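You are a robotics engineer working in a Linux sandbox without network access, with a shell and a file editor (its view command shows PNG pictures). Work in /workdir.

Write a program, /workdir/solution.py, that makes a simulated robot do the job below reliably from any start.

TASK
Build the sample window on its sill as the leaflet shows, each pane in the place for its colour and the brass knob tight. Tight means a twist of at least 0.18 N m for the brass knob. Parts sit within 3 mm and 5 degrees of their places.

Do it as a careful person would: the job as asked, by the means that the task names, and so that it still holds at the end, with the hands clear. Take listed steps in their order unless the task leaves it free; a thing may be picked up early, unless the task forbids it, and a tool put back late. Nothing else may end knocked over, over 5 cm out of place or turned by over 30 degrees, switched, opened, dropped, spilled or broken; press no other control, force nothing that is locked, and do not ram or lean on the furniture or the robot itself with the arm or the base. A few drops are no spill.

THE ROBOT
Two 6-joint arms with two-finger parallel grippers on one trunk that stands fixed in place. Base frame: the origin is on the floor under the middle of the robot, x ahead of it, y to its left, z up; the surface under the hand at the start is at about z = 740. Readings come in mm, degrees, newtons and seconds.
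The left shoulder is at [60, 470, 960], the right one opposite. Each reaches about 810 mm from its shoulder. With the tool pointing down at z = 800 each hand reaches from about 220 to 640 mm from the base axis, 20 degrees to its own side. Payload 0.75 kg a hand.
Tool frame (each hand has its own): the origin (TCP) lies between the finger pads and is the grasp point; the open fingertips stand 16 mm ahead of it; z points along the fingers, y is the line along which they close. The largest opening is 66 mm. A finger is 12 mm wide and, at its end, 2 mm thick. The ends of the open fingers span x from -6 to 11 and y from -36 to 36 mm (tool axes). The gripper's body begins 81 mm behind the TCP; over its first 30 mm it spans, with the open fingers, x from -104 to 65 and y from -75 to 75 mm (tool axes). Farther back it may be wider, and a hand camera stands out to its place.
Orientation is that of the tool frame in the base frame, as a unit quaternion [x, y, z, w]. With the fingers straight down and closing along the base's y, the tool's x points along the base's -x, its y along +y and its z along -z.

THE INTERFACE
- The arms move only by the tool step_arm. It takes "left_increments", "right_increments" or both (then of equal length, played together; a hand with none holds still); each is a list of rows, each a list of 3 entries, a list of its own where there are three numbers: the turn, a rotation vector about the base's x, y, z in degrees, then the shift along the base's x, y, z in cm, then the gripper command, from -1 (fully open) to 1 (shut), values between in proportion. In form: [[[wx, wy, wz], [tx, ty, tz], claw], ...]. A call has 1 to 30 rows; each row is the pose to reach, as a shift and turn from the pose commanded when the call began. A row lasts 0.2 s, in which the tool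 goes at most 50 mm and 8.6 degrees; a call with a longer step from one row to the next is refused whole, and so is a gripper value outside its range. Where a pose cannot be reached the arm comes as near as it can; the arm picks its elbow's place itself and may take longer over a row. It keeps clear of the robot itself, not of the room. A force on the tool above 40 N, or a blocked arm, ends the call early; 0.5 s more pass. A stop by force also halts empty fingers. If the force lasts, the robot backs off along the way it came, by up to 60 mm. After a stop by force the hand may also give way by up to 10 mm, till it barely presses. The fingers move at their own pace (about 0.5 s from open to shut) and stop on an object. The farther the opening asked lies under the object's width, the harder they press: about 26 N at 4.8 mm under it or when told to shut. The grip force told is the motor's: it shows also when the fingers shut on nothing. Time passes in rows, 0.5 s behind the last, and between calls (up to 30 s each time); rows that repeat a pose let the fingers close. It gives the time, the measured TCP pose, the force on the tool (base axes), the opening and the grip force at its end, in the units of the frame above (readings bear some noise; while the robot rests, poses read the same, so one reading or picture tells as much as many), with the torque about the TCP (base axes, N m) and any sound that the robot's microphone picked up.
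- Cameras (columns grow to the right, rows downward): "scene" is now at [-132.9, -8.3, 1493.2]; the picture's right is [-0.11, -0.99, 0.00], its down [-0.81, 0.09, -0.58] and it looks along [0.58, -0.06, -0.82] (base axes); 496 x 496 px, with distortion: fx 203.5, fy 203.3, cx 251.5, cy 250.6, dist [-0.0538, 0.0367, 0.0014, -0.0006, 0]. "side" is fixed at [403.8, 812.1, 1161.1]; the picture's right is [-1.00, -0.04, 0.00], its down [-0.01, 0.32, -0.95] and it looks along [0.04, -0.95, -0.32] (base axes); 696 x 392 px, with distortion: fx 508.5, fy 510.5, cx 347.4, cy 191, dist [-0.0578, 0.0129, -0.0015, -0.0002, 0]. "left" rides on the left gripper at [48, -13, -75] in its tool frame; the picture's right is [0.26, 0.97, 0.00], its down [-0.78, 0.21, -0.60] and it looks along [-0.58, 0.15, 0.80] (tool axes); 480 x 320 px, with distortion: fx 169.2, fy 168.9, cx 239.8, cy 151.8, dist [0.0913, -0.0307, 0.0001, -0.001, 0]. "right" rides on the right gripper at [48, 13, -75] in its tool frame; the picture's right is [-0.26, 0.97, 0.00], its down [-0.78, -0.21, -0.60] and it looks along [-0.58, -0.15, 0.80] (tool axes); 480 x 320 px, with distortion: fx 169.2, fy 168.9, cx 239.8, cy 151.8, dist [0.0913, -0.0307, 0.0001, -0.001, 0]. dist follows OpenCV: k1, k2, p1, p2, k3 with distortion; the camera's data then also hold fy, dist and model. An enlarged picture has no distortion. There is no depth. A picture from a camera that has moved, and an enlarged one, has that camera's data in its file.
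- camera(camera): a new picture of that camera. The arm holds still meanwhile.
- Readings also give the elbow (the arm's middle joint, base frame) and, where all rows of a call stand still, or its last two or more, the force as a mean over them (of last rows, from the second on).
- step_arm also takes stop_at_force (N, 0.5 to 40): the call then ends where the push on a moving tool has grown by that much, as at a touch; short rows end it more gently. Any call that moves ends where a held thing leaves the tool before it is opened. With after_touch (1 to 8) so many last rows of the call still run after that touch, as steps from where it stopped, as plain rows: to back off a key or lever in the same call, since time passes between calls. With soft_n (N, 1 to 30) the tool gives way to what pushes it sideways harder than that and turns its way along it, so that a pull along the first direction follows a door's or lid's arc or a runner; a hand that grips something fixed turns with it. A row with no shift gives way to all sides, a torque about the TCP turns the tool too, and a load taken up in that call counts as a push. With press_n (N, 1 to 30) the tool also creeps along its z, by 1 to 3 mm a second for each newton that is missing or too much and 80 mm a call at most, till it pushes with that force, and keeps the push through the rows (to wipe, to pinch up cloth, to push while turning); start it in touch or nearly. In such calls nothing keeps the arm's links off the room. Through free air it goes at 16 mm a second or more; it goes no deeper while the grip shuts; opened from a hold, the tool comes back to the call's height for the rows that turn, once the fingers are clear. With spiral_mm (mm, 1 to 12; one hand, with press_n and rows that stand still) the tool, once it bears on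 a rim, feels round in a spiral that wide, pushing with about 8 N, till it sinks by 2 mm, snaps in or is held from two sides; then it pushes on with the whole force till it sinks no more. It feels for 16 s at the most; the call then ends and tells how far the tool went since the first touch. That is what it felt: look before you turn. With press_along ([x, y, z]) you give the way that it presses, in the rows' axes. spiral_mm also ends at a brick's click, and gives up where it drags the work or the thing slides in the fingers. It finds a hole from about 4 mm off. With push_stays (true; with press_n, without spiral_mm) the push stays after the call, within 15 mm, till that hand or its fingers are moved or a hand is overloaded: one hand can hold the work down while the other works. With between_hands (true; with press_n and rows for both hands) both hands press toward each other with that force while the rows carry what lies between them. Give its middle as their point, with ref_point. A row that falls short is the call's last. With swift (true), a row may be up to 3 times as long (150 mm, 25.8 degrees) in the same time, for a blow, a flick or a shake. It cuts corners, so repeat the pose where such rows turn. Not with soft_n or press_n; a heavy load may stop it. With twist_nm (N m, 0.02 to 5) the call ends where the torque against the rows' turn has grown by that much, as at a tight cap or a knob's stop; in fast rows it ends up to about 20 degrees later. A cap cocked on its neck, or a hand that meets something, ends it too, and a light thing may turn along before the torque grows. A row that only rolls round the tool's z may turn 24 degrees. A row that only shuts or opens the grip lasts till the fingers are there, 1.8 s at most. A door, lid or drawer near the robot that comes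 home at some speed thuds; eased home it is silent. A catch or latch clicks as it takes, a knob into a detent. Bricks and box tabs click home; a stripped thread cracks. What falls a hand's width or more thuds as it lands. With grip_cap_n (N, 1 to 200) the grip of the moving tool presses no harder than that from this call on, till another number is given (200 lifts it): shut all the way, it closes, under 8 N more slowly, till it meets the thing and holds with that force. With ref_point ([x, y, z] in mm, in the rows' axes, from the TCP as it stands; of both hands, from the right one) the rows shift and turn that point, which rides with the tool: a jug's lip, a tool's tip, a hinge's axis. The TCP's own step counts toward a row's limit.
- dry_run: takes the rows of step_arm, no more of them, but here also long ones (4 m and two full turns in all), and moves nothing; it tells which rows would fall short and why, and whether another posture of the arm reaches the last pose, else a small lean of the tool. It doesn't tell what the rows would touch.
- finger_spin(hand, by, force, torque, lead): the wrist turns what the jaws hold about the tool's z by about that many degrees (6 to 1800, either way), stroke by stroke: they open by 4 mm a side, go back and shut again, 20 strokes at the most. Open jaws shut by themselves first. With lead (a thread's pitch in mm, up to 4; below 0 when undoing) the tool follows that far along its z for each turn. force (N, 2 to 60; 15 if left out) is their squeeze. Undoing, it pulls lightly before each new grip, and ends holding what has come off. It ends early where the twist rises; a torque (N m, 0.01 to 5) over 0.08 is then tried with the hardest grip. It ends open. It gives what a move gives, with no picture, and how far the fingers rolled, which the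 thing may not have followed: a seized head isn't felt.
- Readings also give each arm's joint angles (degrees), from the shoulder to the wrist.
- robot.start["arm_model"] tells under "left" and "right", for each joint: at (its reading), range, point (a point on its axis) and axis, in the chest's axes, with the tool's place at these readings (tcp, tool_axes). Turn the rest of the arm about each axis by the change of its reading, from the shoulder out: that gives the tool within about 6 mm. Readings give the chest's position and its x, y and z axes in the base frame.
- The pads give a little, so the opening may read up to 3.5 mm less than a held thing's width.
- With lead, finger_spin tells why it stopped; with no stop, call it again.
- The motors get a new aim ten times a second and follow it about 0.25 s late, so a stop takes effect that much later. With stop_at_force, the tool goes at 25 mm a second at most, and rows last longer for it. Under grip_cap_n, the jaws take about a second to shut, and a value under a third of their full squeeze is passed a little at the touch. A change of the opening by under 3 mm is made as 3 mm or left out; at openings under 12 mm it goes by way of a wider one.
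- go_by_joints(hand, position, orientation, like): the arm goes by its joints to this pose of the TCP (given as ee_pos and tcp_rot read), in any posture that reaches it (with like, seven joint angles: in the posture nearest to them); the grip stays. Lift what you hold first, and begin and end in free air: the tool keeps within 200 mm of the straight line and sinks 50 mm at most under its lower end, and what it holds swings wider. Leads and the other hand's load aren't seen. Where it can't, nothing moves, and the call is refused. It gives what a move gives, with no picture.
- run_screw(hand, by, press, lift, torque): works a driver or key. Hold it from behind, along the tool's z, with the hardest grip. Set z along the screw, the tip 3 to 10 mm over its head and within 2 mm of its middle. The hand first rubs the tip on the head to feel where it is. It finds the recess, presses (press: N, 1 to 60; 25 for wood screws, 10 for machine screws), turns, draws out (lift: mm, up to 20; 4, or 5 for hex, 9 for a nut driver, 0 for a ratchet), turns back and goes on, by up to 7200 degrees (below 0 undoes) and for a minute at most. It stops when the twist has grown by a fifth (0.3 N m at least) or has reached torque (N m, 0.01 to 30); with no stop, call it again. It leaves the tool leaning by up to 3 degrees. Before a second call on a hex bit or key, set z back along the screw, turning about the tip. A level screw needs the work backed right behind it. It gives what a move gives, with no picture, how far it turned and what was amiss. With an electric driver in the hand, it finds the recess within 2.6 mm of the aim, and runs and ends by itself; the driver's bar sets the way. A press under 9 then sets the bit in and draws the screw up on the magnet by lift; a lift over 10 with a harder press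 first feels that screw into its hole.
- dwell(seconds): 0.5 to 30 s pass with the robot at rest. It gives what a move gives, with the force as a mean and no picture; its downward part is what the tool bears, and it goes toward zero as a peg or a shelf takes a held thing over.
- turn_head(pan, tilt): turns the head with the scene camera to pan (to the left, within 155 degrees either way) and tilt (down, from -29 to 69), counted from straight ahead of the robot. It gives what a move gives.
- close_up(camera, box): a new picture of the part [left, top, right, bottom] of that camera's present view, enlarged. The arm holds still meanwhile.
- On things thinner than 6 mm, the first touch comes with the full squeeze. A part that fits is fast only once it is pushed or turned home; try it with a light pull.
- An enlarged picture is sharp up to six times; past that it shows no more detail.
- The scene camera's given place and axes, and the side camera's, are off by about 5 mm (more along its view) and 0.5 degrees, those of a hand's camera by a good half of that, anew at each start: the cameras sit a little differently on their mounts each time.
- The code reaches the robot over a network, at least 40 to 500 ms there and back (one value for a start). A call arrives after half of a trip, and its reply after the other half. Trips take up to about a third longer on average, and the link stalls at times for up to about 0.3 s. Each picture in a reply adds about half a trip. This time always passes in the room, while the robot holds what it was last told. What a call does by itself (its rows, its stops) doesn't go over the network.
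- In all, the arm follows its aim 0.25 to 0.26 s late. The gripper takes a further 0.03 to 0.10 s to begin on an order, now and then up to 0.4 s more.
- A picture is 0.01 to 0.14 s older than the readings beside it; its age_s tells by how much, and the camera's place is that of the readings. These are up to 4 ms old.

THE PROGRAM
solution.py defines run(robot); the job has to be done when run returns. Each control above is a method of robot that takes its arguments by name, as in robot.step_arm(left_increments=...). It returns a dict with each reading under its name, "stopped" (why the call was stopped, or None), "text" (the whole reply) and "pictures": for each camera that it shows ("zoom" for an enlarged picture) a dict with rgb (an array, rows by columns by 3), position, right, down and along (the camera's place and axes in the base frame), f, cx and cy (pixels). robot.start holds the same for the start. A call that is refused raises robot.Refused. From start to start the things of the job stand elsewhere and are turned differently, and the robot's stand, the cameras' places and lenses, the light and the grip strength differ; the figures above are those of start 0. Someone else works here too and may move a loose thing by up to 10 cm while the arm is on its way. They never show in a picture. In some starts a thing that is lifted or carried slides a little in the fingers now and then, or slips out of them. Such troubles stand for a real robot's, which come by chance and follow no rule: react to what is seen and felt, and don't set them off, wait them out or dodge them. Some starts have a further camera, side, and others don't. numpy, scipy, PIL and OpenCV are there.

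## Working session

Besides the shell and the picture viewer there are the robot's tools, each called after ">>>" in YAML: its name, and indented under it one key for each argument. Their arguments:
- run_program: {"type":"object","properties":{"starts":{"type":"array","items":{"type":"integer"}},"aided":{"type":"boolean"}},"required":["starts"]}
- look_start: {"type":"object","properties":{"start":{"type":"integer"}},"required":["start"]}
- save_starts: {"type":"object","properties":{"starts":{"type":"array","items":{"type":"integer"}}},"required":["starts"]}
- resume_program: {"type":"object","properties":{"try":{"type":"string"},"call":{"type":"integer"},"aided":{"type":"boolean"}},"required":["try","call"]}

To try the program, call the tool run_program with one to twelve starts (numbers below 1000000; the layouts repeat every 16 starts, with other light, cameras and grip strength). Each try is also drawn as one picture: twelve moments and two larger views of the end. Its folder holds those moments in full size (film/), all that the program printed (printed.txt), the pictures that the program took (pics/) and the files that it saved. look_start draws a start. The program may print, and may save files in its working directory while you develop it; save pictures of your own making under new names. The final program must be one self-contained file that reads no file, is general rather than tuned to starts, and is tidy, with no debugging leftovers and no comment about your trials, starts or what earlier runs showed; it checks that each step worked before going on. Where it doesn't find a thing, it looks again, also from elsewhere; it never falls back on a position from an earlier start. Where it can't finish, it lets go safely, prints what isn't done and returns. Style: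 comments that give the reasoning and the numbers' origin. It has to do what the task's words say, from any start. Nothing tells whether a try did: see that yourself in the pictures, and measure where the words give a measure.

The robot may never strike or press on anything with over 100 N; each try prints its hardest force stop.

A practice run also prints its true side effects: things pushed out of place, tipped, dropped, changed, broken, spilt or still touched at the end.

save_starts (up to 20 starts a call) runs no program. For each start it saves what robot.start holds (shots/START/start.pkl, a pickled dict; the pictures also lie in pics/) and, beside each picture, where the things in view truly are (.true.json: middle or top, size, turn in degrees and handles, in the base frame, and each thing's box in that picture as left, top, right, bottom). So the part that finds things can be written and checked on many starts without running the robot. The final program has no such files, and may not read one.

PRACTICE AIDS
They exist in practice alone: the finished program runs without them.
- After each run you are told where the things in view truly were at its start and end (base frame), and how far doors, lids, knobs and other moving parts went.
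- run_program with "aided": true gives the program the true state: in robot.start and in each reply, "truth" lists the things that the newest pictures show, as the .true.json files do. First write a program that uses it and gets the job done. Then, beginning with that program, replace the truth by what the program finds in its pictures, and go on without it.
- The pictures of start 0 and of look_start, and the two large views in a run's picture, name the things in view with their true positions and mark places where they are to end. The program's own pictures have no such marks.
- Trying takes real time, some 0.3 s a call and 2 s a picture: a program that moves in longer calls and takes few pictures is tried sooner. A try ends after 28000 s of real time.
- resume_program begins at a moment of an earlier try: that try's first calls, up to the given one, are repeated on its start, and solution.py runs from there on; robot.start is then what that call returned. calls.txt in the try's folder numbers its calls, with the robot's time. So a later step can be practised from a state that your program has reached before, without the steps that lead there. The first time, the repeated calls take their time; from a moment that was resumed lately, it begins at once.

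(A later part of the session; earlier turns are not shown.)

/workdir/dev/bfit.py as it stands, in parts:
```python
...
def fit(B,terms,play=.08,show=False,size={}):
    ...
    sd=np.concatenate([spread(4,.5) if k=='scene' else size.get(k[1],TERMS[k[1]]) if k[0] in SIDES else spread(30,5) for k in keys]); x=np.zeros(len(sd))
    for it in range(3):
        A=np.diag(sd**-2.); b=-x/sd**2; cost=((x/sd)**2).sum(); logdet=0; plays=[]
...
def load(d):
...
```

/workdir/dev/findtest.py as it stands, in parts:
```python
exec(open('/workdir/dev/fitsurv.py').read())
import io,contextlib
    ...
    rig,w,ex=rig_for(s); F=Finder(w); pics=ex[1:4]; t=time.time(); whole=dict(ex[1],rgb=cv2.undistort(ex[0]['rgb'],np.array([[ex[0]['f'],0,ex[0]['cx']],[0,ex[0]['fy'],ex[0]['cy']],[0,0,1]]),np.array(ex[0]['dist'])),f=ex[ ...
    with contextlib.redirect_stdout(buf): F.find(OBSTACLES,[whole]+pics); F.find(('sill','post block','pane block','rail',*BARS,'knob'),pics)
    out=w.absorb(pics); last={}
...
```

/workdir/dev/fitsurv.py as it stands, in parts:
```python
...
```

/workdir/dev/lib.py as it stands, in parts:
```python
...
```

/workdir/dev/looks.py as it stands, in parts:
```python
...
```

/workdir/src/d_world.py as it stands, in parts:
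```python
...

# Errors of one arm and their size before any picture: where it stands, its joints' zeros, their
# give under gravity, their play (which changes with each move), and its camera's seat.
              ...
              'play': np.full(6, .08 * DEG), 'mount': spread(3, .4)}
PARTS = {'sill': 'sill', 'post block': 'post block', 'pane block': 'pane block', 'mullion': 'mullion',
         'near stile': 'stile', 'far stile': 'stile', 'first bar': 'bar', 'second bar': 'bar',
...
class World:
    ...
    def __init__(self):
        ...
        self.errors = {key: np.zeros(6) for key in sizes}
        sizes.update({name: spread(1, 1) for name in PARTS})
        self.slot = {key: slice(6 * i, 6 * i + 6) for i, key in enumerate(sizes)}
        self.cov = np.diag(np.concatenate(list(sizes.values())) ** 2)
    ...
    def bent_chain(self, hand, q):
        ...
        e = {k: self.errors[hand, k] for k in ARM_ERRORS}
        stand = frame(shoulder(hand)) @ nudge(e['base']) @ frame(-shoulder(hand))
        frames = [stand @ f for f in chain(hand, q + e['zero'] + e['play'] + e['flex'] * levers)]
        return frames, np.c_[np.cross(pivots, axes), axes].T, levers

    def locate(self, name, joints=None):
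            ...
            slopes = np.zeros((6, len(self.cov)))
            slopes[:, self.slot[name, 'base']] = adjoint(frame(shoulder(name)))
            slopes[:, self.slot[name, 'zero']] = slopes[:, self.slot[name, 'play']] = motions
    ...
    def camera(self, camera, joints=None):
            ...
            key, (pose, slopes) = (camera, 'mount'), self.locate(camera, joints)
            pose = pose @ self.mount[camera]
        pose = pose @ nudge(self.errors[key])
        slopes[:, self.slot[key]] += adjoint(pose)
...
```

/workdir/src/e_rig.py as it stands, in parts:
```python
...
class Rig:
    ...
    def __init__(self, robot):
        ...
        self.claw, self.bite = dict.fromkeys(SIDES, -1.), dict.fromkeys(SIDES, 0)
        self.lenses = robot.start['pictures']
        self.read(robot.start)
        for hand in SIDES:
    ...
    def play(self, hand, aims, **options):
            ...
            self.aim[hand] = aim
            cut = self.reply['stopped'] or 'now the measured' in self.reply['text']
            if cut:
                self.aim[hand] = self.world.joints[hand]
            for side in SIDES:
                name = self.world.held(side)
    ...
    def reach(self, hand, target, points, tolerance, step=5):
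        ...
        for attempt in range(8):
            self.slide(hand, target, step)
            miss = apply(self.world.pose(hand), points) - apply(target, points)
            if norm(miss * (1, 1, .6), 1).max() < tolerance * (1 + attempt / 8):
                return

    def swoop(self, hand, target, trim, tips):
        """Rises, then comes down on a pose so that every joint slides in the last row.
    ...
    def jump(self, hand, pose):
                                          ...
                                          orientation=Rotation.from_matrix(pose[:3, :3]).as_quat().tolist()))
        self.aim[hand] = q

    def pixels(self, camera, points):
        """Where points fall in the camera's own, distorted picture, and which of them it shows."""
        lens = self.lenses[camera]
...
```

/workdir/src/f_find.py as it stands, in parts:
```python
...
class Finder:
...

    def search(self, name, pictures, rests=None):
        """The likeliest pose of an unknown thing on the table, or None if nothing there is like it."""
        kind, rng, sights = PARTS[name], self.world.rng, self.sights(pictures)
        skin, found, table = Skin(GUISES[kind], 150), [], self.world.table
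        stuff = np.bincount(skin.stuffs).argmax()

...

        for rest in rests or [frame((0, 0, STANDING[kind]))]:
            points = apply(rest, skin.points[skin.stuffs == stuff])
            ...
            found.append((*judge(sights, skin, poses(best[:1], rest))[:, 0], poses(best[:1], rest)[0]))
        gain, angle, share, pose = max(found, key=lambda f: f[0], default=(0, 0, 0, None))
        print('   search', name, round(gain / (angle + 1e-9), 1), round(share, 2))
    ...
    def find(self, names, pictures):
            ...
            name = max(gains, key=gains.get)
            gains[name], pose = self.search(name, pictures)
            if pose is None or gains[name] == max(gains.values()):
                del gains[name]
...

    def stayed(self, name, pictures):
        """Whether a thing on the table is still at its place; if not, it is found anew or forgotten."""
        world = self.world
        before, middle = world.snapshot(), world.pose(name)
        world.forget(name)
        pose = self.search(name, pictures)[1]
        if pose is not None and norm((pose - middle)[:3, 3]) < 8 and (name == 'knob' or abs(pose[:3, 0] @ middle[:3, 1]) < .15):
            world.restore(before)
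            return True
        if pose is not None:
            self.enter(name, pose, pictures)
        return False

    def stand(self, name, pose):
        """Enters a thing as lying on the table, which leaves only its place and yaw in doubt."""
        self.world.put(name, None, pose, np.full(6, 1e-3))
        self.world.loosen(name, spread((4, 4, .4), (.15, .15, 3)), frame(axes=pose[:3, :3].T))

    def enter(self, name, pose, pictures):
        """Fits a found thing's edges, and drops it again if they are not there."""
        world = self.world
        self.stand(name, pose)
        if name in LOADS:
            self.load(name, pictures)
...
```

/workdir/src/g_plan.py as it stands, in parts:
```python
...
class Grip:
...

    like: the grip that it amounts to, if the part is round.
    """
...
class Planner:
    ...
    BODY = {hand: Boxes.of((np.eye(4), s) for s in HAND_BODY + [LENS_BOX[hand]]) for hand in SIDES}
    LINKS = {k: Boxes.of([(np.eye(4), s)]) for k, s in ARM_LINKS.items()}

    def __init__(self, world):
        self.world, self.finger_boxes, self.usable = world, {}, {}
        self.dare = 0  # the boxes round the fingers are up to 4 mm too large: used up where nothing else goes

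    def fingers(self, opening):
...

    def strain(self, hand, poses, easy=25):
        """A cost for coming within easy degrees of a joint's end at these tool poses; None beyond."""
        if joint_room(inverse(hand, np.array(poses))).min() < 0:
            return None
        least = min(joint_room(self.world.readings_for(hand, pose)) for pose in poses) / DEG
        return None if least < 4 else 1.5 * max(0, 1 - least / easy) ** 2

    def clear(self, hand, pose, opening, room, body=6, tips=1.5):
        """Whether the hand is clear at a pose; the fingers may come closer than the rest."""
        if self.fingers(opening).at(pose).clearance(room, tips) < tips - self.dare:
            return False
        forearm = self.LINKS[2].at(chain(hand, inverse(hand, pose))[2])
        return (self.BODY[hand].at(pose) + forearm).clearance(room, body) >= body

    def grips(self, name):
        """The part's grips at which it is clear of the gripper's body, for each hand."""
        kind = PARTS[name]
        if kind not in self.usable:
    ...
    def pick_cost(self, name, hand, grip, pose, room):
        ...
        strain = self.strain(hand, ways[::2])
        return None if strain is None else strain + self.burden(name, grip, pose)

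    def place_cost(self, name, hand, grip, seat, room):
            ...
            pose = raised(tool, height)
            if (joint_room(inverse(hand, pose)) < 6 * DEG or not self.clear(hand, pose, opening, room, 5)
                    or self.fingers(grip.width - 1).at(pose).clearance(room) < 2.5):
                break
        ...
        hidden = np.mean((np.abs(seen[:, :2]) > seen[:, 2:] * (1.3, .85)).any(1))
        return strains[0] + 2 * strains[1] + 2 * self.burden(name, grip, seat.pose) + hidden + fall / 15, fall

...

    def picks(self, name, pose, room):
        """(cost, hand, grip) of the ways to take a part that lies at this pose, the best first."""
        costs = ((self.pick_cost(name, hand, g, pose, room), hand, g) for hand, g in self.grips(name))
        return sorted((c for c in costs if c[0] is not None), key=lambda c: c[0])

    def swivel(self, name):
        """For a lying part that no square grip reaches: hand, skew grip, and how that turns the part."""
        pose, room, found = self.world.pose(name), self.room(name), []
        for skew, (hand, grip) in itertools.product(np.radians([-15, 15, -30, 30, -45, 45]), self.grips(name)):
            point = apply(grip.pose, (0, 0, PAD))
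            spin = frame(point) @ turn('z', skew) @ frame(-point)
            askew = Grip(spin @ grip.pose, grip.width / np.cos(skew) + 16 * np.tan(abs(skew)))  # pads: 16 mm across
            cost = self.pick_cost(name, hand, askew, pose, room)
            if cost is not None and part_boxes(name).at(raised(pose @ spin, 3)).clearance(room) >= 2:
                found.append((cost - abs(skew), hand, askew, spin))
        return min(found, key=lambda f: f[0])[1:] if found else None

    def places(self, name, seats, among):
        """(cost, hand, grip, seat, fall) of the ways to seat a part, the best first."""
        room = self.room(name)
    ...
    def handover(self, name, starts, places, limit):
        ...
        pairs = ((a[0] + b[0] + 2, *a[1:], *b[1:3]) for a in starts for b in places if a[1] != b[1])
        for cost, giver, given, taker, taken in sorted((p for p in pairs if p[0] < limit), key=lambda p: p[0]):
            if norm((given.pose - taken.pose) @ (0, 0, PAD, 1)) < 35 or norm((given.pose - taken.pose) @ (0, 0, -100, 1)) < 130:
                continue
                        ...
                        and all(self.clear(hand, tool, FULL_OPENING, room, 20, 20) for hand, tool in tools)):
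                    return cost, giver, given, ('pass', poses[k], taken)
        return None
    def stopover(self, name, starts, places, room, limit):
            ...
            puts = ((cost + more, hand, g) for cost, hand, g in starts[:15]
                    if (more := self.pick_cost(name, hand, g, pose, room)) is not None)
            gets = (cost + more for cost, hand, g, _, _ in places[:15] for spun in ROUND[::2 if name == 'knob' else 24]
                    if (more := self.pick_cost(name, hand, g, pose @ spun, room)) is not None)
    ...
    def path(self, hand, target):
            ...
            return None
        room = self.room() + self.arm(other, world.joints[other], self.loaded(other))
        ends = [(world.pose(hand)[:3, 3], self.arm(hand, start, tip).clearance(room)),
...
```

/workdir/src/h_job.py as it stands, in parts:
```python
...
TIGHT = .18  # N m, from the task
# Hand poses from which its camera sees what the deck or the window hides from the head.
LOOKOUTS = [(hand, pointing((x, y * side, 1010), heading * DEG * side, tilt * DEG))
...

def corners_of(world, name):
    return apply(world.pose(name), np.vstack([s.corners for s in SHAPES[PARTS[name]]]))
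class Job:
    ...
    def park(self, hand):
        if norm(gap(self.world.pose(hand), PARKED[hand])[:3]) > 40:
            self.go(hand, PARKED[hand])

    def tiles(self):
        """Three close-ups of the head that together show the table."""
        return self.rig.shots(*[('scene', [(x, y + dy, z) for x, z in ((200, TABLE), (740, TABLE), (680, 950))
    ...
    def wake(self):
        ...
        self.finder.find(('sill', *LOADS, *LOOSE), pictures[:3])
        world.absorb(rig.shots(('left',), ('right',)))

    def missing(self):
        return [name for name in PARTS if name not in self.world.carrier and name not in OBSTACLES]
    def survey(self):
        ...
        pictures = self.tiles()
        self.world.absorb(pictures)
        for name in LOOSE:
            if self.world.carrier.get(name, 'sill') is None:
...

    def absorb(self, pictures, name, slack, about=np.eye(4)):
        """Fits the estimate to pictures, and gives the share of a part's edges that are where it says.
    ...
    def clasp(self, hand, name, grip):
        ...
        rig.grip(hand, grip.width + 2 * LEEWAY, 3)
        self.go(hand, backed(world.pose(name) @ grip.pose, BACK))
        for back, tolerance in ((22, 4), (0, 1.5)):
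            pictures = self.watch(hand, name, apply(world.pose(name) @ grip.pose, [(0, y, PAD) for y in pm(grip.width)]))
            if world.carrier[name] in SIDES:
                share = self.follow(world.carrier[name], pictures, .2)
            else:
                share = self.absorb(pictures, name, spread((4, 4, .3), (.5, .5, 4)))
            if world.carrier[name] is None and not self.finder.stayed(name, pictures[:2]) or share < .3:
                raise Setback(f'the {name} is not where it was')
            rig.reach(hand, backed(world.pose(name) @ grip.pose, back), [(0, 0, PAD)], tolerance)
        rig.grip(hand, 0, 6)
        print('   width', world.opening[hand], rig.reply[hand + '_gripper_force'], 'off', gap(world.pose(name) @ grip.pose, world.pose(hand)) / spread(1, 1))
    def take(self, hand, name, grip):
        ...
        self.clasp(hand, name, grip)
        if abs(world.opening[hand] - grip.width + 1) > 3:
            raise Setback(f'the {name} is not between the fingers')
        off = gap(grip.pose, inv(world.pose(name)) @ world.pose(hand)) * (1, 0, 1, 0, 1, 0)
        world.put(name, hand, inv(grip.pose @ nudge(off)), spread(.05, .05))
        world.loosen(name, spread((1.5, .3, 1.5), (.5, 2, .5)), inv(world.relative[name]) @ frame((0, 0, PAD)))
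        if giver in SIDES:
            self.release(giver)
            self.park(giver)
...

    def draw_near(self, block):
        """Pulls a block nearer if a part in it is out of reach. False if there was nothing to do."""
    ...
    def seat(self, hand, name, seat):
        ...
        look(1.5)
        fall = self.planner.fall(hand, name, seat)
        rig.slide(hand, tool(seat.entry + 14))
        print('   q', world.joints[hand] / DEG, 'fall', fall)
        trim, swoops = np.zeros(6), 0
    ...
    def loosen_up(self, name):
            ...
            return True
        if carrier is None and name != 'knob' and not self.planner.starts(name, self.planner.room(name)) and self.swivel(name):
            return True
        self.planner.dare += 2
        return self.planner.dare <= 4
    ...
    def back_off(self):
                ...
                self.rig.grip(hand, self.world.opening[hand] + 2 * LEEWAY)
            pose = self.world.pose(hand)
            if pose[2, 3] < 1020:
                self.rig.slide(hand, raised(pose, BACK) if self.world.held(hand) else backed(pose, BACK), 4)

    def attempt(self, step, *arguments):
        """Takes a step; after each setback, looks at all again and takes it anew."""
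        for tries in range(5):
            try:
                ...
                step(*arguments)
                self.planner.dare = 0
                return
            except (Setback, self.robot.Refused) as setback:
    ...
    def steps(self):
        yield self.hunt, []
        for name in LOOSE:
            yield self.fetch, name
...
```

```bash
cd /workdir && sed -i 's/for it in range(3):/for it in range(6):/' dev/bfit.py && cat > /tmp/q.py <<'E'
__name__='x'
exec(open('/workdir/dev/bfit.py').read())
for d in sys.argv[1:]:
    B=load(d); base=['base','zero','flex','mount']
    B['out']=[o for o in B['out'] if (d[-2:],o['i']) not in (('32',66),('35',28),('35',31),('35',161))]
    e0,P=fit(B,base,.02)
    for name,terms,size in (('base.3',base,{'base':spread(.3,.03)}),('shift0',base,{'base':spread(.3,.5)}),('tilt0',base,{'base':spread(4,.03)}),('noflex',base,{'flex':np.full(6,.02*DEG)}),('links',base+['link%d'%k for k in range(1,6)],{'link%d'%k:spread(.5,.1) for k in range(1,6)}),('lash',base+['lash'],{'lash':np.full(6,.1*DEG)}),('dir',base+['dir'],{'dir':np.full(6,.03*DEG)}),('gain',base+['gain'],{'gain':np.full(6,.003)})):
        print(d[-2:],name,round(fit(B,terms,.02,size=size)[0]-e0,1),flush=True)
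    fit(B,base,.02,True,size={'base':spread(.3,.03)})
E
(OMP_NUM_THREADS=1 python3 /tmp/q.py runs/025_start35 >/tmp/o1 &  OMP_NUM_THREADS=1 python3 /tmp/q.py runs/025_start32 runs/025_start34 >/tmp/o2; wait); cat /tmp/o1 /tmp/o2
```

```text
35 base.3 -16.0
35 shift0 -17.5
35 tilt0 11.9
35 noflex 55.9
35 links -4.8
35 lash 10.1
35 dir 33.1
35 gain 23.3
   ('left', 'base')   [-0.08  0.32  0.11 -0.03 -0.02  0.  ] [0.3  0.26 0.29 0.03 0.03 0.03]
   ('left', 'zero')   [ 0.15 -0.56  0.04 -2.06 -1.07 -1.1 ] [0.05 0.2  0.18 0.03 0.04 0.39]
   ('left', 'flex')   [ 0.   -0.42  0.39  0.47  0.08  0.  ] [0.4  0.15 0.22 0.25 0.29 0.4 ]
   ('left', 'mount')  [-2.9   0.55 -2.97 -0.2   0.33  0.2 ] [0.38 0.21 0.31 0.04 0.23 0.31]
   ('right', 'base')  [ 0.02 -0.31 -0.12  0.01  0.02 -0.  ] [0.3  0.26 0.29 0.03 0.03 0.03]
   ('right', 'zero')  [-0.77  0.01 -0.32  0.49  2.18  2.56] [0.05 0.1  0.07 0.01 0.02 0.38]
   ('right', 'flex')  [-0.    0.03  0.28 -0.72 -0.56 -0.  ] [0.4  0.05 0.1  0.14 0.18 0.4 ]
   ('right', 'mount') [ 0.28  0.32  1.   -0.13 -0.15  0.11] [0.34 0.12 0.11 0.01 0.23 0.31]
32 base.3 -270.0
32 shift0 -398.1
32 tilt0 18.3
32 noflex 74.0
32 links -120.4
32 lash -58.0
32 dir -102.6
32 gain 120.1
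   ('left', 'base')   [-0.06 -0.2  -0.02  0.02 -0.01 -0.  ] [0.3  0.24 0.28 0.03 0.03 0.03]
   ('left', 'zero')   [-0.14  0.22 -0.45 -1.32 -1.09 -0.73] [0.04 0.12 0.09 0.02 0.02 0.38]
   ('left', 'flex')   [ 0.    0.09  0.12 -0.5  -0.1   0.  ] [0.4  0.07 0.12 0.16 0.21 0.4 ]
   ('left', 'mount')  [-0.15  2.62 -0.47  0.02 -0.2  -0.21] [0.34 0.12 0.16 0.02 0.23 0.31]
   ('right', 'base')  [-0.    0.22  0.02 -0.01  0.01 -0.  ] [0.3  0.24 0.28 0.03 0.03 0.03]
   ('right', 'zero')  [-0.03  0.34  0.19 -1.86  0.49 -1.51] [0.04 0.13 0.11 0.02 0.03 0.38]
   ('right', 'flex')  [-0.    0.4  -0.04  0.15  0.14 -0.  ] [0.4  0.08 0.14 0.16 0.26 0.4 ]
   ('right', 'mount') [-2.69  3.74  1.94  0.06 -0.   -0.08] [0.35 0.14 0.19 0.02 0.23 0.31]
34 base.3 5.4
34 shift0 -4.1
34 tilt0 0.2
34 noflex -1.3
34 links -16.4
34 lash 4.8
34 dir 20.5
34 gain 9.8
   ('left', 'base')   [-0.03 -0.16 -0.29  0.04 -0.04 -0.  ] [0.3  0.25 0.29 0.03 0.03 0.03]
   ('left', 'zero')   [-1.65  0.4  -0.17  3.51 -0.78 -0.32] [0.04 0.11 0.09 0.01 0.02 0.38]
   ('left', 'flex')   [ 0.    0.24 -0.06 -0.14  0.25  0.  ] [0.4  0.07 0.12 0.21 0.23 0.4 ]
   ('left', 'mount')  [-0.06 -0.14  0.98 -0.11 -0.06 -0.06] [0.35 0.16 0.21 0.02 0.23 0.31]
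   ('right', 'base')  [ 0.01  0.17  0.3   0.01  0.04 -0.  ] [0.3  0.25 0.29 0.03 0.03 0.03]
   ('right', 'zero')  [-0.86 -0.16  0.03  1.06  2.08  2.09] [0.05 0.13 0.09 0.03 0.04 0.39]
   ('right', 'flex')  [-0.   -0.14  0.27  0.34  0.09 -0.  ] [0.4  0.1  0.13 0.26 0.26 0.4 ]
   ('right', 'mount') [-1.33  1.15 -0.51 -0.31  0.03  0.23] [0.36 0.15 0.38 0.03 0.23 0.31]
```

```bash
cd /workdir && python3 - <<'E'
import re
s=open('src/d_world.py').read()
a=s.index("# Errors of one arm"); b=s.index("PARTS = {")
s=s[:a]+'''# Errors of one arm and their size before any picture: its joints' zeros (the wrist's make up most
# of the stated 2 to 6 degrees), their give under gravity, their play (which changes with each
# move), the seat of its fingers and that of its camera.
ARM_ERRORS = {'zero': np.radians([1, .6, .6, 2, 2, 2.5]), 'flex': np.full(6, .4 * DEG), 'play': np.full(6, .07 * DEG),
              'tool': spread(1.5, .3), 'mount': spread(2.2, .3)}
PADS = (2.2, 0, 0)  # "the tool" here is the TCP shifted to the pads' middle line
'''+s[b:]
s=s.replace('''        sizes.update({name: spread(1, 1) for name in PARTS})
''','''        self.errors.update({(hand, 'tool'): np.r_[PADS, 0, 0, 0] for hand in SIDES})
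        sizes.update({name: spread(1, 1) for name in PARTS})
''')
s=s.replace('''        stand = frame(shoulder(hand)) @ nudge(e['base']) @ frame(-shoulder(hand))
        frames = [stand @ f for f in chain(hand, q + e['zero'] + e['play'] + e['flex'] * levers)]
        return frames, np''','''        *frames, tcp = chain(hand, q + e['zero'] + e['play'] + e['flex'] * levers)
        return frames + [tcp @ nudge(e['tool'])], np''')
s=s.replace('''slopes[:, self.slot[name, 'base']] = adjoint(frame(shoulder(name)))''','''slopes[:, self.slot[name, 'tool']] = adjoint(frames[6])''')
s=s.replace('''            pose = pose @ self.mount[camera]
''','''            pose = pose @ inv(nudge(self.errors[camera, 'tool'])) @ self.mount[camera]
            slopes[:, self.slot[camera, 'tool']] = 0
''')
open('src/d_world.py','w').write(s)
E
cat > /tmp/q.py <<'E'
exec(open('/workdir/dev/lib.py').read())
L=pickle.load(open('runs/025_start32/log.pkl','rb')); h='left'
class R: start=L['start']
w=Rig(R).world
work=[p['joints'][h] for lk in L['looks'][10:] for p in lk['pictures'][-1:] if p['camera']==h][::4]
idx=np.concatenate([np.arange(len(w.cov))[w.slot[h,k]] for k in ('zero','flex','mount')])
def info(T):
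    q=inverse(h,T); C,S=w.camera(h,{h:q}); d=(C[2,3]-760)/-C[2,2]; X=C@frame((0,0,d))
    J=(adjoint(inv(X))@S)[:,idx]/spread((.7,.7,1.5),(.3,.3,.2))[:,None]; return J.T@J
WS=[(adjoint(inv(w.locate(h,{h:q})[0]))@w.locate(h,{h:q})[1])[:3,idx] for q in work]
def score(Ts):
    A=np.linalg.inv(w.cov[np.ix_(idx,idx)])+sum(info(T) for T in Ts); C=np.linalg.inv(A)
    return np.mean([np.sqrt(np.trace(S@C@S.T)) for S in WS])
old=[PARKED[h]]+[T for g,T in LOOKOUTS if g==h]
print(score([]) if 0 else '',score(old[:1]),score(old))
rng=np.random.default_rng(0); c=[]
while len(c)<1500:
    p=(rng.choice([300,350,400,450,500]),rng.choice([50,100,150,200,250,300,350]),rng.choice([1000,1020,1050]),rng.choice(np.arange(-180,180,15)),rng.choice([0,15,30,45,60]),rng.choice(np.arange(-180,180,15)))
    T=pointing(p[:3],p[3]*DEG,p[4]*DEG)@turn('z',p[5]*DEG)
    if joint_room(inverse(h,T))<22*DEG: continue
    C=T@w.mount[h]
    if C[2,2]>-.55: continue
    X=C[:3,3]+C[:3,2]*(C[2,3]-760)/-C[2,2]
    if 350<X[0]<600 and -50<X[1]<250: c.append((p,T))
cur=list(old)
for k in range(4):
    p,T=min(c,key=lambda c:score(cur+[c[1]])); cur.append(T); print(list(map(int,p)),inverse(h,T)/DEG,score(cur))
print([np.round(inverse(h,T)/DEG) for T in old])
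E
python3 /tmp/q.py
```

```text
 8.407894832577886 2.4692798166597467
[500, 50, 1000, 15, 60, -150] [-59.58  41.25  57.65  61.23  72.25 119.84] 1.3794679307017457
[500, 150, 1000, -60, 15, 90] [-33.61  28.94  61.22  -6.8   76.44 117.21] 1.1066417824282222
[500, 50, 1050, -90, 45, -135] [-32.36  35.19  50.91 -39.25  70.76 -71.8 ] 0.941966789483882
[300, 50, 1000, 30, 60, 135] [-79.9   35.5   67.95  55.73  99.81  23.13] 0.8351843333205999
[array([ 16., -24., 111., -28.,  83.,  72.]), array([-46.,  -9., 110.,  -0.,  79.,  44.]), array([-17.,   6.,  93.,  -6.,  73.,  34.]), array([-27.,  -9., 110.,   0.,  79., -42.])]
```

```bash
cd /workdir && cat > /tmp/q.py <<'E'
__name__='x'
exec(open('/workdir/dev/tr.py').read())
L=pickle.load(open('runs/025_start34/log.pkl','rb'))
for i in (104,105,107,108):
    b=L['looks'][i]['before']; print(i,b['relative']['second bar'][:3,3],b['table'].min(0),b['table'].max(0))
E
python3 /tmp/q.py; python3 dev/looks.py runs/025_start34 104 107
```

```text
104 [ 648.21 -638.65  748.  ] [ 230. -600.  720.] [960. 700. 740.]
105 [ 648.22 -646.05  748.  ] [ 230. -600.  720.] [960. 700. 740.]
107 [ 231.77 -606.25  748.  ] [ 230. -600.  720.] [960. 700. 740.]
108 [ 231.81 -605.83  747.99] [ 230. -600.  720.] [960. 700. 740.]
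```

View /tmp/a.png

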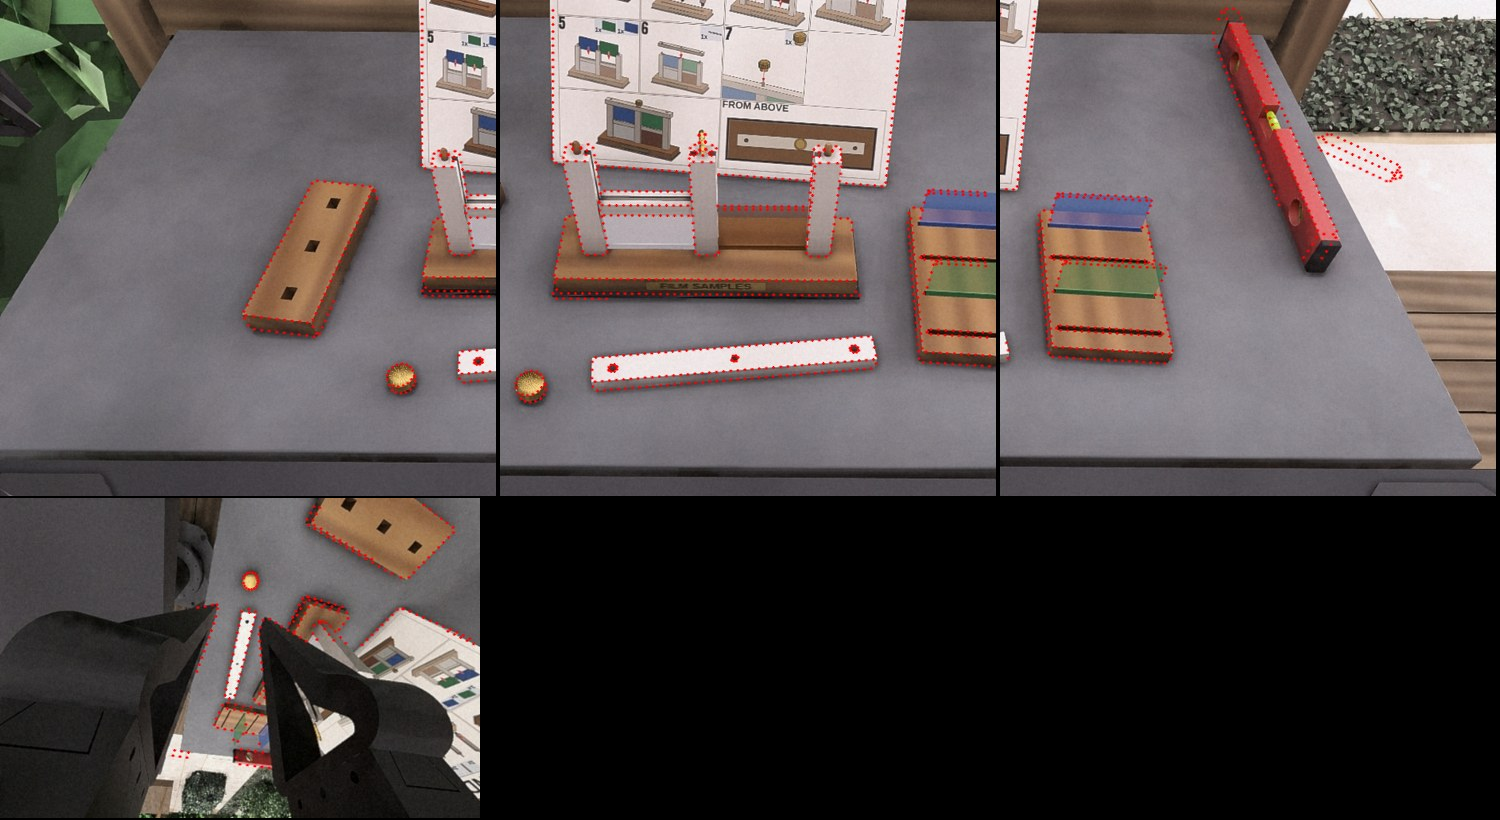

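```bash
cd /workdir && python3 - <<'E'
def edit(path, *pairs):
    s=open(path).read()
    for a,b in pairs:
        if isinstance(a,tuple):
            i=s.index(a[0]); j=s.index(a[1],i) if a[1] else len(s); s=s[:i]+b+s[j:]
        else:
            assert s.count(a)==1,(path,a,s.count(a)); s=s.replace(a,b)
    open(path,'w').write(s)
open('dev/ed.py','w').write('''def edit(path, *pairs):
    path='/workdir/src/'+path if '/' not in path else path
    s=open(path).read()
    for a,b in pairs:
        if isinstance(a,tuple):
            i=s.index(a[0]); j=s.index(a[1],i) if a[1] else len(s); s=s[:i]+b+s[j:]
        else:
            assert s.count(a)==1,(path,a,s.count(a)); s=s.replace(a,b)
    open(path,'w').write(s)
''')
edit('src/e_rig.py',
("        self.lenses = robot.start['pictures']\n","        self.lenses, self.astray = robot.start['pictures'], set()\n"),
("""            cut = self.reply['stopped'] or 'now the measured' in self.reply['text']
            if cut:
                self.aim[hand] = self.world.joints[hand]
""","""            reset, short = 'now the measured' in self.reply['text'], 'out of reach' in self.reply['text']
            cut = self.reply['stopped'] or reset or short
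            if cut:
                self.aim[hand] = self.world.joints[hand] + (0 if reset else self.sag[hand])
            if cut and not reset:
                self.astray.add(hand)
"""),
("""            self.slide(hand, target, step)
            miss =""","""            if not self.slide(hand, target, step):
                break
            miss ="""),
("""* (1 + attempt / 8):
                return
""","""* (1 + attempt / 8):
                return
        raise Setback(f'the {hand} hand does not get to its place')
"""),
("""        self.aim[hand] = q

    def pixels""","""        self.aim[hand] = q
        self.astray.discard(hand)

    def pixels"""))
edit('src/f_find.py',
(("    def search(","        skin, found"),'''    def search(self, name, pictures, rests, guise):
        """Gain and likeliest pose of an unknown thing on the table; (0, None) if nothing is like it.

        rests: the ways that it may lie, each within a quarter turn; guise: its (pose, solid) pieces.
        """
        rng, sights, solids = self.world.rng, self.sights(pictures), [Solid(apply(p, s.corners), s.stuff) for p, s in guise]
'''),
("skin, found, table = Skin(GUISES[kind], 150), [], self.world.table","rough, fine, found, table = Skin(solids, 150), Skin(solids, 700), [], self.world.table"),
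("stuff = np.bincount(skin.stuffs).argmax()","stuff = np.bincount(rough.stuffs).argmax()"),
(("        for rest in rests or","        gain, angle, share, pose = max"),'''        def on_table(places, margin):
            return (np.abs(places[:, :2] - table.middle[:2]) < table.half[:2] + margin).all(1)

        for rest in rests:
            points = apply(rest, rough.points[rough.stuffs == stuff])
            hints = np.vstack([np.zeros((0, 3))] + [s.hints(stuff, TABLE + points[:, 2].mean()) for s in sights])[:, :2]
            hints = rng.permutation(hints[on_table(hints, 0)])
            hints = hints[first_of_each(hints // (np.ptp(points, axis=0).max() / 20 + 3))][:500]
            if not len(hints):
                continue
            states = np.array([(*p, yaw) for p in hints for yaw in np.radians(np.arange(-85, 90, 180 if name == 'knob' else 10))])
            for size in (12, 8, 5, 3, 2, 1.5, 1, 0):
                states = states[np.argsort(-judge(sights, rough if size > 4 else fine, poses(states, rest))[0])]
                best = states[first_of_each(states / (1, 1, DEG) // (2 * size + .1))[:30]]
                states = np.vstack([best, np.repeat(best, 10, 0) + rng.normal(size=(10 * len(best), 3)) * size * (1, 1, .6 * DEG)])
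                states = states[on_table(states, 5)]
            found.append((*judge(sights, fine, poses(best[:1], rest))[:, 0], poses(best[:1], rest)[0]))
'''),
("            gains[name], pose = self.search(name, pictures)\n","""            # Half a turn changes no thing's look, so its own y is taken to point away from the robot.
            rests = [frame((0, 0, STANDING[PARTS[name]])) @ turn('z', -np.pi / 2)]
            gains[name], pose = self.search(name, pictures, rests, [(np.eye(4), s) for s in GUISES[PARTS[name]]])
"""),
(("    def stayed(","    def stand("),'''    def stayed(self, name, pictures):
        """Fits the estimate to pictures, and tells whether a thing on the table is where it was.

        Its colours may show it elsewhere; then the place where more of its edges match is kept.
        """
        world, before, was = self.world, self.world.snapshot(), self.world.pose(name)
        count, share = world.absorb(pictures).get(name, (0, 0))
        kept = world.snapshot()
        guise = [(inv(was) @ pose, s) for _, pose, s in world.pieces([name, *world.load_of(name)])]
        world.forget(name)
        pose = self.search(name, pictures, [frame((0, 0, was[2, 3] - TABLE), was[:3, :3])], guise)[1]
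        if pose is None and count > 10 and share < .45:
            return False
        if pose is not None:
            world.restore(before)
            self.stand(name, pose)
            if world.absorb(pictures).get(name, (0, 0))[1] > max(share + .06, .45):
                print('   MOVED', name, share, gap(was, world.pose(name)) / spread(1, 1))
                return norm(gap(was, world.pose(name)) / spread(8, 1e3 if name == 'knob' else 6)) < 1
        world.restore(kept)
        return True

'''))
edit('src/g_plan.py',
("    like: the grip that it amounts to, if the part is round.","    like: the grip that it amounts to, if the part is round or is turned square by the pads."),
("        self.dare = 0  # the boxes round the fingers are up to 4 mm too large: used up where nothing else goes\n",
"""        self.dare = 0    # margins (mm, degrees) that are given up where nothing else goes
        self.tried = []  # (hand, tool pose) used in this step; after a setback others are preferred
"""),
(("    def strain(","    def clear("),'''    def strain(self, hand, poses, easy=25):
        """A cost for coming within easy degrees of a joint's end at these tool poses; None beyond."""
        if joint_room(inverse(hand, np.array(poses))).min() < 0:
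            return None
        readings = [self.world.readings_for(hand, pose) for pose in poses]
        least = min(map(joint_room, readings)) / DEG
        if least < 4 - self.dare:
            return None
        # The robot refuses poses that, as read, bring the hand within some 15 mm of its deck.
        if any(self.BODY[hand].at(forward(hand, q)).clearance(self.DECK, 20) < 18 - self.dare for q in readings):
            return None
        return 1.5 * max(0, 1 - least / easy) ** 2

    def grudge(self, hand, tool):
        return sum(3 * np.exp(-norm(gap(pose, tool) / spread(30, 30)) ** 2) for its, pose in self.tried if its == hand)

'''),
("    LINKS = {k:","    DECK = Boxes.of([(np.eye(4), DECK)])\n    LINKS = {k:"),
("strain + self.burden(name, grip, pose)\n","strain + self.burden(name, grip, pose) + self.grudge(hand, tool)\n"),
("if (joint_room(inverse(hand, pose)) < 6 * DEG or","if (joint_room(inverse(hand, pose)) < (6 - self.dare) * DEG or"),
(".clearance(room) < 2.5):",".clearance(room) < 2.5 - self.dare / 2):"),
("        return strains[0] + 2 * strains[1] + 2 * self.burden(name, grip, seat.pose) + hidden + fall / 15, fall",
"""        cost = strains[0] + 2 * strains[1] + 2 * self.burden(name, grip, seat.pose) + self.grudge(hand, tool)
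        return cost + hidden + fall / 15, fall"""),
(("    def picks(","    def places("),'''    def picks(self, name, pose, room):
        """(cost, hand, grip) of the ways to take a part that lies at this pose, the best first."""
        for grips in self.grips(name), self.askew(name, pose, room):
            costs = [(cost, hand, g) for hand, g in grips if (cost := self.pick_cost(name, hand, g, pose, room)) is not None]
            if costs:
                return sorted(((cost + abs(g.width - g.like.width) / 8, hand, g) for cost, hand, g in costs), key=lambda c: c[0])
        return []

    def askew(self, name, pose, room):
        """Grips that come at a bar or rail off square, rolled or skewed, for where no other reaches."""
        if PARTS[name] in ('bar', 'rail'):
            skews = [('x', -12), ('x', 12)] + [('z', angle) for angle in (-15, 15, -30, 30, -45, 45)]
            for (axis, angle), (hand, grip) in itertools.product(skews, self.grips(name)):
                point, angle = frame(apply(grip.pose, (0, 0, PAD))), angle * DEG
                spin = point @ turn(axis, angle) @ inv(point)
                if (pose @ grip.pose)[2, 2] < 0 and part_boxes(name).at(raised(pose @ spin, 6)).clearance(room, 2) >= 2:
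                    yield hand, Grip(spin @ grip.pose, grip.width / np.cos(angle) + 16 * np.tan(abs(angle)), grip)  # pads: 16 mm

'''),
("        for cost, giver, given, taker, taken in sorted((p for p in pairs if p[0] < limit), key=lambda p: p[0]):\n",
 "        for cost, giver, first, taker, taken in sorted((p for p in pairs if p[0] < limit), key=lambda p: p[0]):\n            given = first.like\n"),
("return cost, giver, given, ('pass'","return cost, giver, first, ('pass'"),
("if (more := self.pick_cost(name, hand, g, pose, room)) is not None)\n            gets","if (more := self.pick_cost(name, hand, g.like, pose, room)) is not None)\n            gets"),
("        room = self.room() + self.arm(other, world.joints[other], self.loaded(other))",
 "        room = self.room() + self.DECK.at(frame((8, 0, 8))) + self.arm(other, world.joints[other], self.loaded(other))"))
edit('src/h_job.py',
(("# Hand poses from which","def corners_of"),'''# Hand poses from which its camera sees what the deck or the window hides from the head; between
# them they turn each joint far enough to measure its zero.
LOOKOUTS = [(hand, pointing((x, y * side, 1010), heading * DEG * side, tilt * DEG) @ turn('z', roll * DEG * side))
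            for hand, side in SIDES.items()
            for x, y, heading, tilt, roll in ((450, 330, -50, 10, 0), (270, 250, -90, 0, 0), (330, 330, 15, 0, 0),
                                              (500, 150, -60, 15, 90), (500, 50, 15, 60, -150))]


'''),
("""            self.go(hand, PARKED[hand])
""","""            self.go(hand, PARKED[hand])
        if hand in self.rig.astray:
            self.rig.jump(hand, forward(hand, self.rig.aim[hand]))
"""),
("""        world.absorb(rig.shots(('left',), ('right',)))
""","""        world.absorb(rig.shots(('left',), ('right',)))
        self.hunt(True)
"""),
(("        self.world.absorb(pictures)\n        for name in LOOSE:","    def absorb("),'''        for name in (*LOADS, *LOOSE):
            if self.world.carrier.get(name, 'sill') is None:
                self.finder.stayed(name, pictures)
        self.finder.find([n for n in self.missing() if PARTS[n] in STANDING], pictures)
        self.hunt()

    def hunt(self, throughout=False):
        """Looks from the hands' lookouts, till no part is missing or else throughout."""
        for hand, pose in LOOKOUTS:
            if (throughout or self.missing()) and not self.world.held(hand):
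                self.park(OTHER[hand])
                if self.planner.path(hand, pose):
                    self.go(hand, pose)
                    pictures = self.rig.shots((hand,), (hand, (450, 0, TABLE), 150))
                    self.world.absorb(pictures)
                    self.finder.find([n for n in self.missing() if PARTS[n] in STANDING], pictures)

'''),
("        self.go(hand, backed(world.pose(name) @ grip.pose, BACK))\n","        self.planner.tried.append((hand, world.pose(name) @ grip.pose))\n        self.go(hand, backed(world.pose(name) @ grip.pose, BACK))\n"),
(("            if world.carrier[name] in SIDES:\n                share = self.follow(","                raise Setback(f'the {name} is not where"),
'''            if world.carrier[name] in SIDES:
                there = self.follow(world.carrier[name], pictures, .2) > .3
            elif world.carrier[name]:
                there = self.absorb(pictures, name, spread((4, 4, .3), (.5, .5, 4))) > .3
            else:
                there = self.finder.stayed(name, pictures)
            if not there:
'''),
("        if abs(world.opening[hand] - grip.width + 1) > 3:\n            raise Setback(f'the {name} is not between","        if abs(world.opening[hand] - grip.like.width + 1) > 3:\n            raise Setback(f'the {name} is not between"),
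("inv(grip.pose @ nudge(off)), spread(.05, .05))","inv(grip.like.pose @ nudge(off)), spread(.05, .05))"),
("""        if giver in SIDES:
            self.release(giver)""","""        if grip.width != grip.like.width:
            world.loosen(name, spread((4, .5, 2), 3), inv(world.relative[name]) @ frame((0, 0, PAD)))
        if giver in SIDES:
            self.release(giver)"""),
(("    def swivel(","    def draw_near("),""),
("""        if carrier is None and name != 'knob' and not self.planner.starts(name, self.planner.room(name)) and self.swivel(name):
            return True
""",""),
("""        fall = self.planner.fall(hand, name, seat)
""","""        fall = self.planner.fall(hand, name, seat)
        self.planner.tried.append((hand, tool(0)))
"""),
(("            pose = self.world.pose(hand)\n            if pose[2, 3] < 1020:","    def attempt("),'''            pose = self.world.pose(hand)
            ways = [raised(pose, d) if self.world.held(hand) else backed(pose, d) for d in (BACK, 30, 15)]
            ways = [way for way in ways if joint_room(self.world.readings_for(hand, way)) > 0]
            if ways and norm(gap(pose, PARKED[hand])[:3]) > 40:
                self.rig.slide(hand, ways[0], 4)

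'''),
("                self.planner.dare = 0\n","                self.planner.dare, self.planner.tried = 0, []\n"),
("        yield self.hunt, []\n",""))
E
sed -i 's/yield self.hunt, \[\]//' src/h_job.py; sed -i 's/F.find(OBSTACLES/F.find(sorted(OBSTACLES)/' dev/findtest.py
cat dev/plantest.py | head -50; (OMP_NUM_THREADS=1 python3 dev/findtest.py 16 21 25 2>&1 | cut -c1-250 &  OMP_NUM_THREADS=1 python3 dev/plantest.py 2 9 > /tmp/o2 2>&1; wait); cat /tmp/o2
```

```text
exec(open('/workdir/dev/lib.py').read()); exec(open('/workdir/dev/layouts.py').read())
def nominal():
    w=World()
    w.mount={'left':frame((48.3,-12.8,-74.9),Rotation.from_rotvec([-31.1565,-24.0002,72.4496],degrees=True).as_matrix()),'right':frame((48.3,12.8,-74.9),Rotation.from_rotvec([-25.6783,-33.39,100.8111],degrees=True).as_matrix())}
    for h in SIDES: w.joints[h]=inverse(h,PARKED[h]); w.opening[h]=66
    return w
def desc(hand,g,pose):
    T=pose@g.pose; c=apply(g.pose,(0,0,PAD))
    return '%s w%d at(%d,%d) tilt %d az %d cam%s'%(hand[0].upper(),g.width,round(c[0]),round(c[2]),round(np.degrees(np.arccos(np.clip(-T[2,2],-1,1)))),round(np.degrees(np.arctan2(T[1,2],T[0,2]))),'up' if T[2,0]>.05 else 'dn' if T[2,0]<-.05 else '')
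if __name__=='__main__':
  usable={}
  for k in map(int,sys.argv[1:]):
    w=nominal(); from_layout(w,k); P=Planner(w); P.usable=usable; print('layout',k,LAY[k][0]); done=set(); back=None
    for name in (*BARS,'rail','knob'):
        if name!='knob' and not P.starts(name,P.room(name)):
            r=P.swivel(name); print('  swivel',name,r and desc(r[0],r[1],w.pose(name)))
            if r: w.relative[name]=w.relative[name]@r[2]
        t=time.time(); r=P.fetch(name,[s for ns,x,z in STEPS if name in ns for s in seats_for(w.pose('sill'),name,x,z)])
        if r: print('  fetch %s %.1fs'%(name,time.time()-t),desc(r[1],r[2],w.pose(name)),w.pose(name)[:2,3],'->',r[3][1][:2,3]); w.put(name,None,r[3][1],spread(1,1))
    for block in ('post block','pane block'):
        t=time.time(); r=P.pull(block)
        if r:
            print('  pull %.1fs'%(time.time()-t),block,r[0],desc(r[1],r[2],w.pose(r[0])),r[3],round(norm(r[3]))); w.relative[block]=frame(r[3])@w.pose(block); back=(block,-r[3])
    for names,x,z in STEPS:
        t=time.time(); rs={n:P.route(n,seats_for(w.pose('sill'),n,x,z)) for n in names if n not in done}
        name=min(rs,key=lambda n:rs[n][0] if rs[n] else 1e9); done.add(name); seats=seats_for(w.pose('sill'),name,x,z); out=''; r=rs[name]; c0=r and r[0]
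        for it in range(4):
            if it: r=P.route(name,seats)
            if r is None: out+=' NO ROUTE (%d picks)'%(len(P.starts(name,P.room(name)))); break
            _,hand,g,act=r
            if w.carrier[name] not in SIDES: out+=' pick '+desc(hand,g,w.pose(name))
            if act[0]=='seat':
                gg=g.like; q=inverse(hand,raised(act[1].pose@gg.pose,act[1].entry))/DEG
                out+=' | seat '+desc(hand,gg,act[1].pose)+' fall %d q3 %d q5 %d'%(act[2],q[2],q[4]); break
            if act[0]=='pass': out+=' | pass(up %.1f)'%act[1][2,2]; w.put(name,OTHER[hand],inv(act[2].pose),spread(1,1)); w.opening[OTHER[hand]]=act[2].width-1
            if act[0]=='rest': out+=' | rest %s'%act[1][:2,3]; w.put(name,None,act[1],spread(1,1))
        w.put(name,"sill",seats[0].relative,spread(1,1)); w.opening={h:66 for h in SIDES}
        print('  %-10s %4.1fs c%.1f'%(name,time.time()-t,c0 or 0),out,flush=True)
    if back: r=P.push(*back); print('  push back',r and desc(r[0],Grip(np.eye(4),0),r[1]))
    s=P.strokes(w.pose('knob')[:3,3]); print('  strokes',desc(s[0],s[1],np.eye(4)),round((s[2]-s[3])/DEG))
16 24s [-235 -650  495  660] leafl 3.6 level 3.3 sill  6.2 post  3.1 pane  4.2 rail  4.7 first 4.0 secon 4.1 knob  4.7 ['[-2.16  2.03]', '[ 4.67 -0.37]']  
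21 23s [-265 -640  435  630] leafl 3.7 level 3.1 sill  5.9 post  3.3 pane  4.0 rail  4.8 first 3.3 secon 3.7 knob  5.2 ['[-2.23  0.  ]', '[19.62 -0.85]']  
25 25s [-245 -650  495  650] leafl 3.5 level 3.1 sill  6.2 post  3.6 pane  4.2 rail  4.5 first 3.5 secon 3.0 knob  4.3 ['[12.22 -0.75]', '[-2.29  0.  ]', ' second bar'] MISSING {'second bar'}
layout 2 (475, 40)
  mullion     3.2s c0.8  pick L w24 at(0,132) tilt 20 az 83 camup | seat L w24 at(0,132) tilt 20 az -90 camup fall 0 q3 50 q5 73
  far stile   3.2s c0.1  pick L w26 at(0,132) tilt 10 az -7 camdn | seat L w26 at(0,132) tilt 10 az 0 camdn fall 0 q3 74 q5 69
  near stile  2.5s c3.1  pick L w24 at(0,60) tilt 50 az -97 camup | pass(up 1.0) | seat R w24 at(0,132) tilt 30 az 90 camup fall 0 q3 72 q5 60
  bronze      2.3s c5.3  pick R w5 at(0,28) tilt 30 az 87 camup | seat R w5 at(0,28) tilt 30 az 90 camup fall 65 q3 47 q5 73
  frosted     5.1s c6.4  pick R w5 at(42,28) tilt 60 az 87 camup | pass(up 0.9) | seat L w5 at(0,28) tilt 10 az -90 camup fall 23 q3 46 q5 88
  first bar  20.5s c1.0  pick L w23 at(0,8) tilt 16 az -142 camup | seat L w20 at(0,8) tilt 10 az -90 camup fall 2 q3 55 q5 79
  second bar  5.6s c6.4  pick R w20 at(-17,8) tilt 40 az 95 camup | seat R w20 at(-17,8) tilt 40 az 90 camup fall 64 q3 70 q5 55
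  green       2.1s c1.0  pick R w5 at(0,28) tilt 30 az 87 camup | seat R w5 at(0,28) tilt 30 az 90 camup fall 0 q3 47 q5 73
  blue        4.4s c3.9  pick R w5 at(21,28) tilt 50 az 87 camdn | pass(up 1.0) | seat L w5 at(-21,28) tilt 20 az -90 camup fall 0 q3 63 q5 76
  rail        4.2s c1.4  pick L w28 at(0,4) tilt 20 az -84 camup | seat L w28 at(0,4) tilt 20 az -90 camup fall 0 q3 43 q5 80
  knob        6.5s c0.5  pick L w27 at(0,20) tilt 20 az 30 camdn | seat L w27 at(0,20) tilt 20 az -45 camdn fall 0 q3 54 q5 69
  strokes L w27 at(0,16) tilt 40 az 0 camdn 140
layout 9 (525, -110)
  fetch first bar 25.9s R w44 at(-17,8) tilt 35 az 53 camdn [629. -88.] -> [ 330. -260.]
  mullion     3.7s c3.3  pick L w24 at(0,60) tilt 50 az -103 camup | pass(up 1.0) | seat R w24 at(0,132) tilt 30 az 90 camup fall 0 q3 60 q5 67
  far stile   3.0s c2.1  pick L w24 at(0,132) tilt 40 az -103 camup | seat L w24 at(0,132) tilt 40 az -90 camup fall 0 q3 45 q5 64
  near stile  2.8s c3.0  pick L w24 at(0,35) tilt 60 az -103 camup | pass(up 0.9) | seat R w24 at(0,132) tilt 10 az 90 camup fall 0 q3 67 q5 76
  bronze      2.5s c2.2  pick R w5 at(0,28) tilt 10 az -67 camup | seat R w5 at(0,28) tilt 10 az 90 camup fall 23 q3 45 q5 90
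  frosted     1.3s c6.9  pick R w5 at(0,28) tilt 40 az -67 camup | seat R w5 at(0,28) tilt 40 az 90 camup fall 79 q3 47 q5 70
  second bar  6.1s c5.1  pick R w20 at(0,8) tilt 30 az -83 camup | seat R w20 at(0,8) tilt 30 az 90 camup fall 52 q3 42 q5 73
  first bar   6.6s c0.5  pick R w20 at(0,8) tilt 10 az -90 camup | seat R w20 at(0,8) tilt 10 az 90 camup fall 2 q3 54 q5 81
  green       2.3s c0.4  pick R w5 at(0,28) tilt 20 az -67 camup | seat R w5 at(0,28) tilt 20 az 90 camup fall 0 q3 55 q5 81
  blue        1.0s c2.9  pick R w5 at(0,28) tilt 40 az -67 camdn | seat R w5 at(0,28) tilt 40 az 90 camdn fall 0 q3 47 q5 70
  rail        3.2s c1.3  pick R w28 at(0,4) tilt 20 az 81 camup | seat R w28 at(0,4) tilt 20 az 90 camup fall 0 q3 44 q5 82
  knob        5.6s c0.4  pick R w27 at(0,20) tilt 20 az 90 camdn | seat R w27 at(0,20) tilt 20 az 45 camdn fall 0 q3 58 q5 67
  strokes R w27 at(0,16) tilt 45 az 0 camdn 150
```

```bash
cd /workdir && sed -i "/if name!='knob' and not P.starts/,+2d" dev/plantest.py && cat > /tmp/q.py <<'E'
exec(open('/workdir/dev/fitsurv.py').read())
s=25
rig,w,ex=rig_for(s); F=Finder(w); pics=ex[1:4]; whole=dict(ex[1],rgb=cv2.undistort(ex[0]['rgb'],np.array([[ex[0]['f'],0,ex[0]['cx']],[0,ex[0]['fy'],ex[0]['cy']],[0,0,1]]),np.array(ex[0]['dist'])),f=ex[0]['f'],cx=ex[0]['cx'],cy=ex[0]['cy']); F.table([whole]+pics)
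F.find(sorted(OBSTACLES),[whole]+pics)
e=F.enter
def enter(name,pose,p):
    print('enter',name,pose[:3,3],np.degrees(np.arctan2(pose[1,0],pose[0,0])))
    if name=='second bar':
        F.stand(name,pose); a=overlay(w,pics[1],2); print(w.absorb(p)); cv2.imwrite('/tmp/a.png',np.hstack([a[200:700],overlay(w,pics[1],2)[200:700]])[...,::-1])
    e(name,pose,p)
F.enter=enter
F.find(('sill','post block','pane block','rail',*BARS,'knob'),pics); print(layout_poses(s)['first bar'],layout_poses(s)['second bar'])
E
OMP_NUM_THREADS=1 python3 /tmp/q.py | cut -c1-400 | tail -22
```

```text
   groove [12.22 -0.75]
   search pane block 4.2 0.25
enter pane block [ 617.4  -442.33  760.  ] -67.1431834028578
   search rail 4.5 0.34
enter rail [ 429.87 -101.48  749.  ] -100.06813007130573
   search second bar 3.5 0.33
   search first bar 3.5 0.33
   search second bar 3.5 0.33
   search first bar 3.5 0.33
enter first bar [650.1  -77.24 748.  ] -82.45777872400697
   search second bar 3.0 0.33
enter second bar [720.12  48.51 748.  ] -84.00898845114331
{'far stile': (np.int64(97), np.float64(0.9106437705277061)), 'near stile': (np.int64(152), np.float64(0.7347224669820086)), 'second bar': (np.int64(51), np.float64(0.3790454100062175)), 'pane block': (np.int64(75), np.float64(0.9315286105740266)), 'rail': (np.int64(205), np.float64(0.8134833373208351)), 'bronze': (np.int64(38), np.float64(0.646581362860872)), 'green': (np.int64(38), np.float64(0.
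   search knob 4.3 0.27
enter knob [ 410.78 -360.03  740.  ] -170.30418334445315
[[ -0.14  -0.99   0.   629.  ]
 [  0.99  -0.14   0.   -88.  ]
 [  0.     0.     1.   748.  ]
 [  0.     0.     0.     1.  ]] [[   0.12    0.99    0.    438.  ]
 [  -0.99    0.12    0.   -549.  ]
 [   0.      0.      1.    748.  ]
 [   0.      0.      0.      1.  ]]
```

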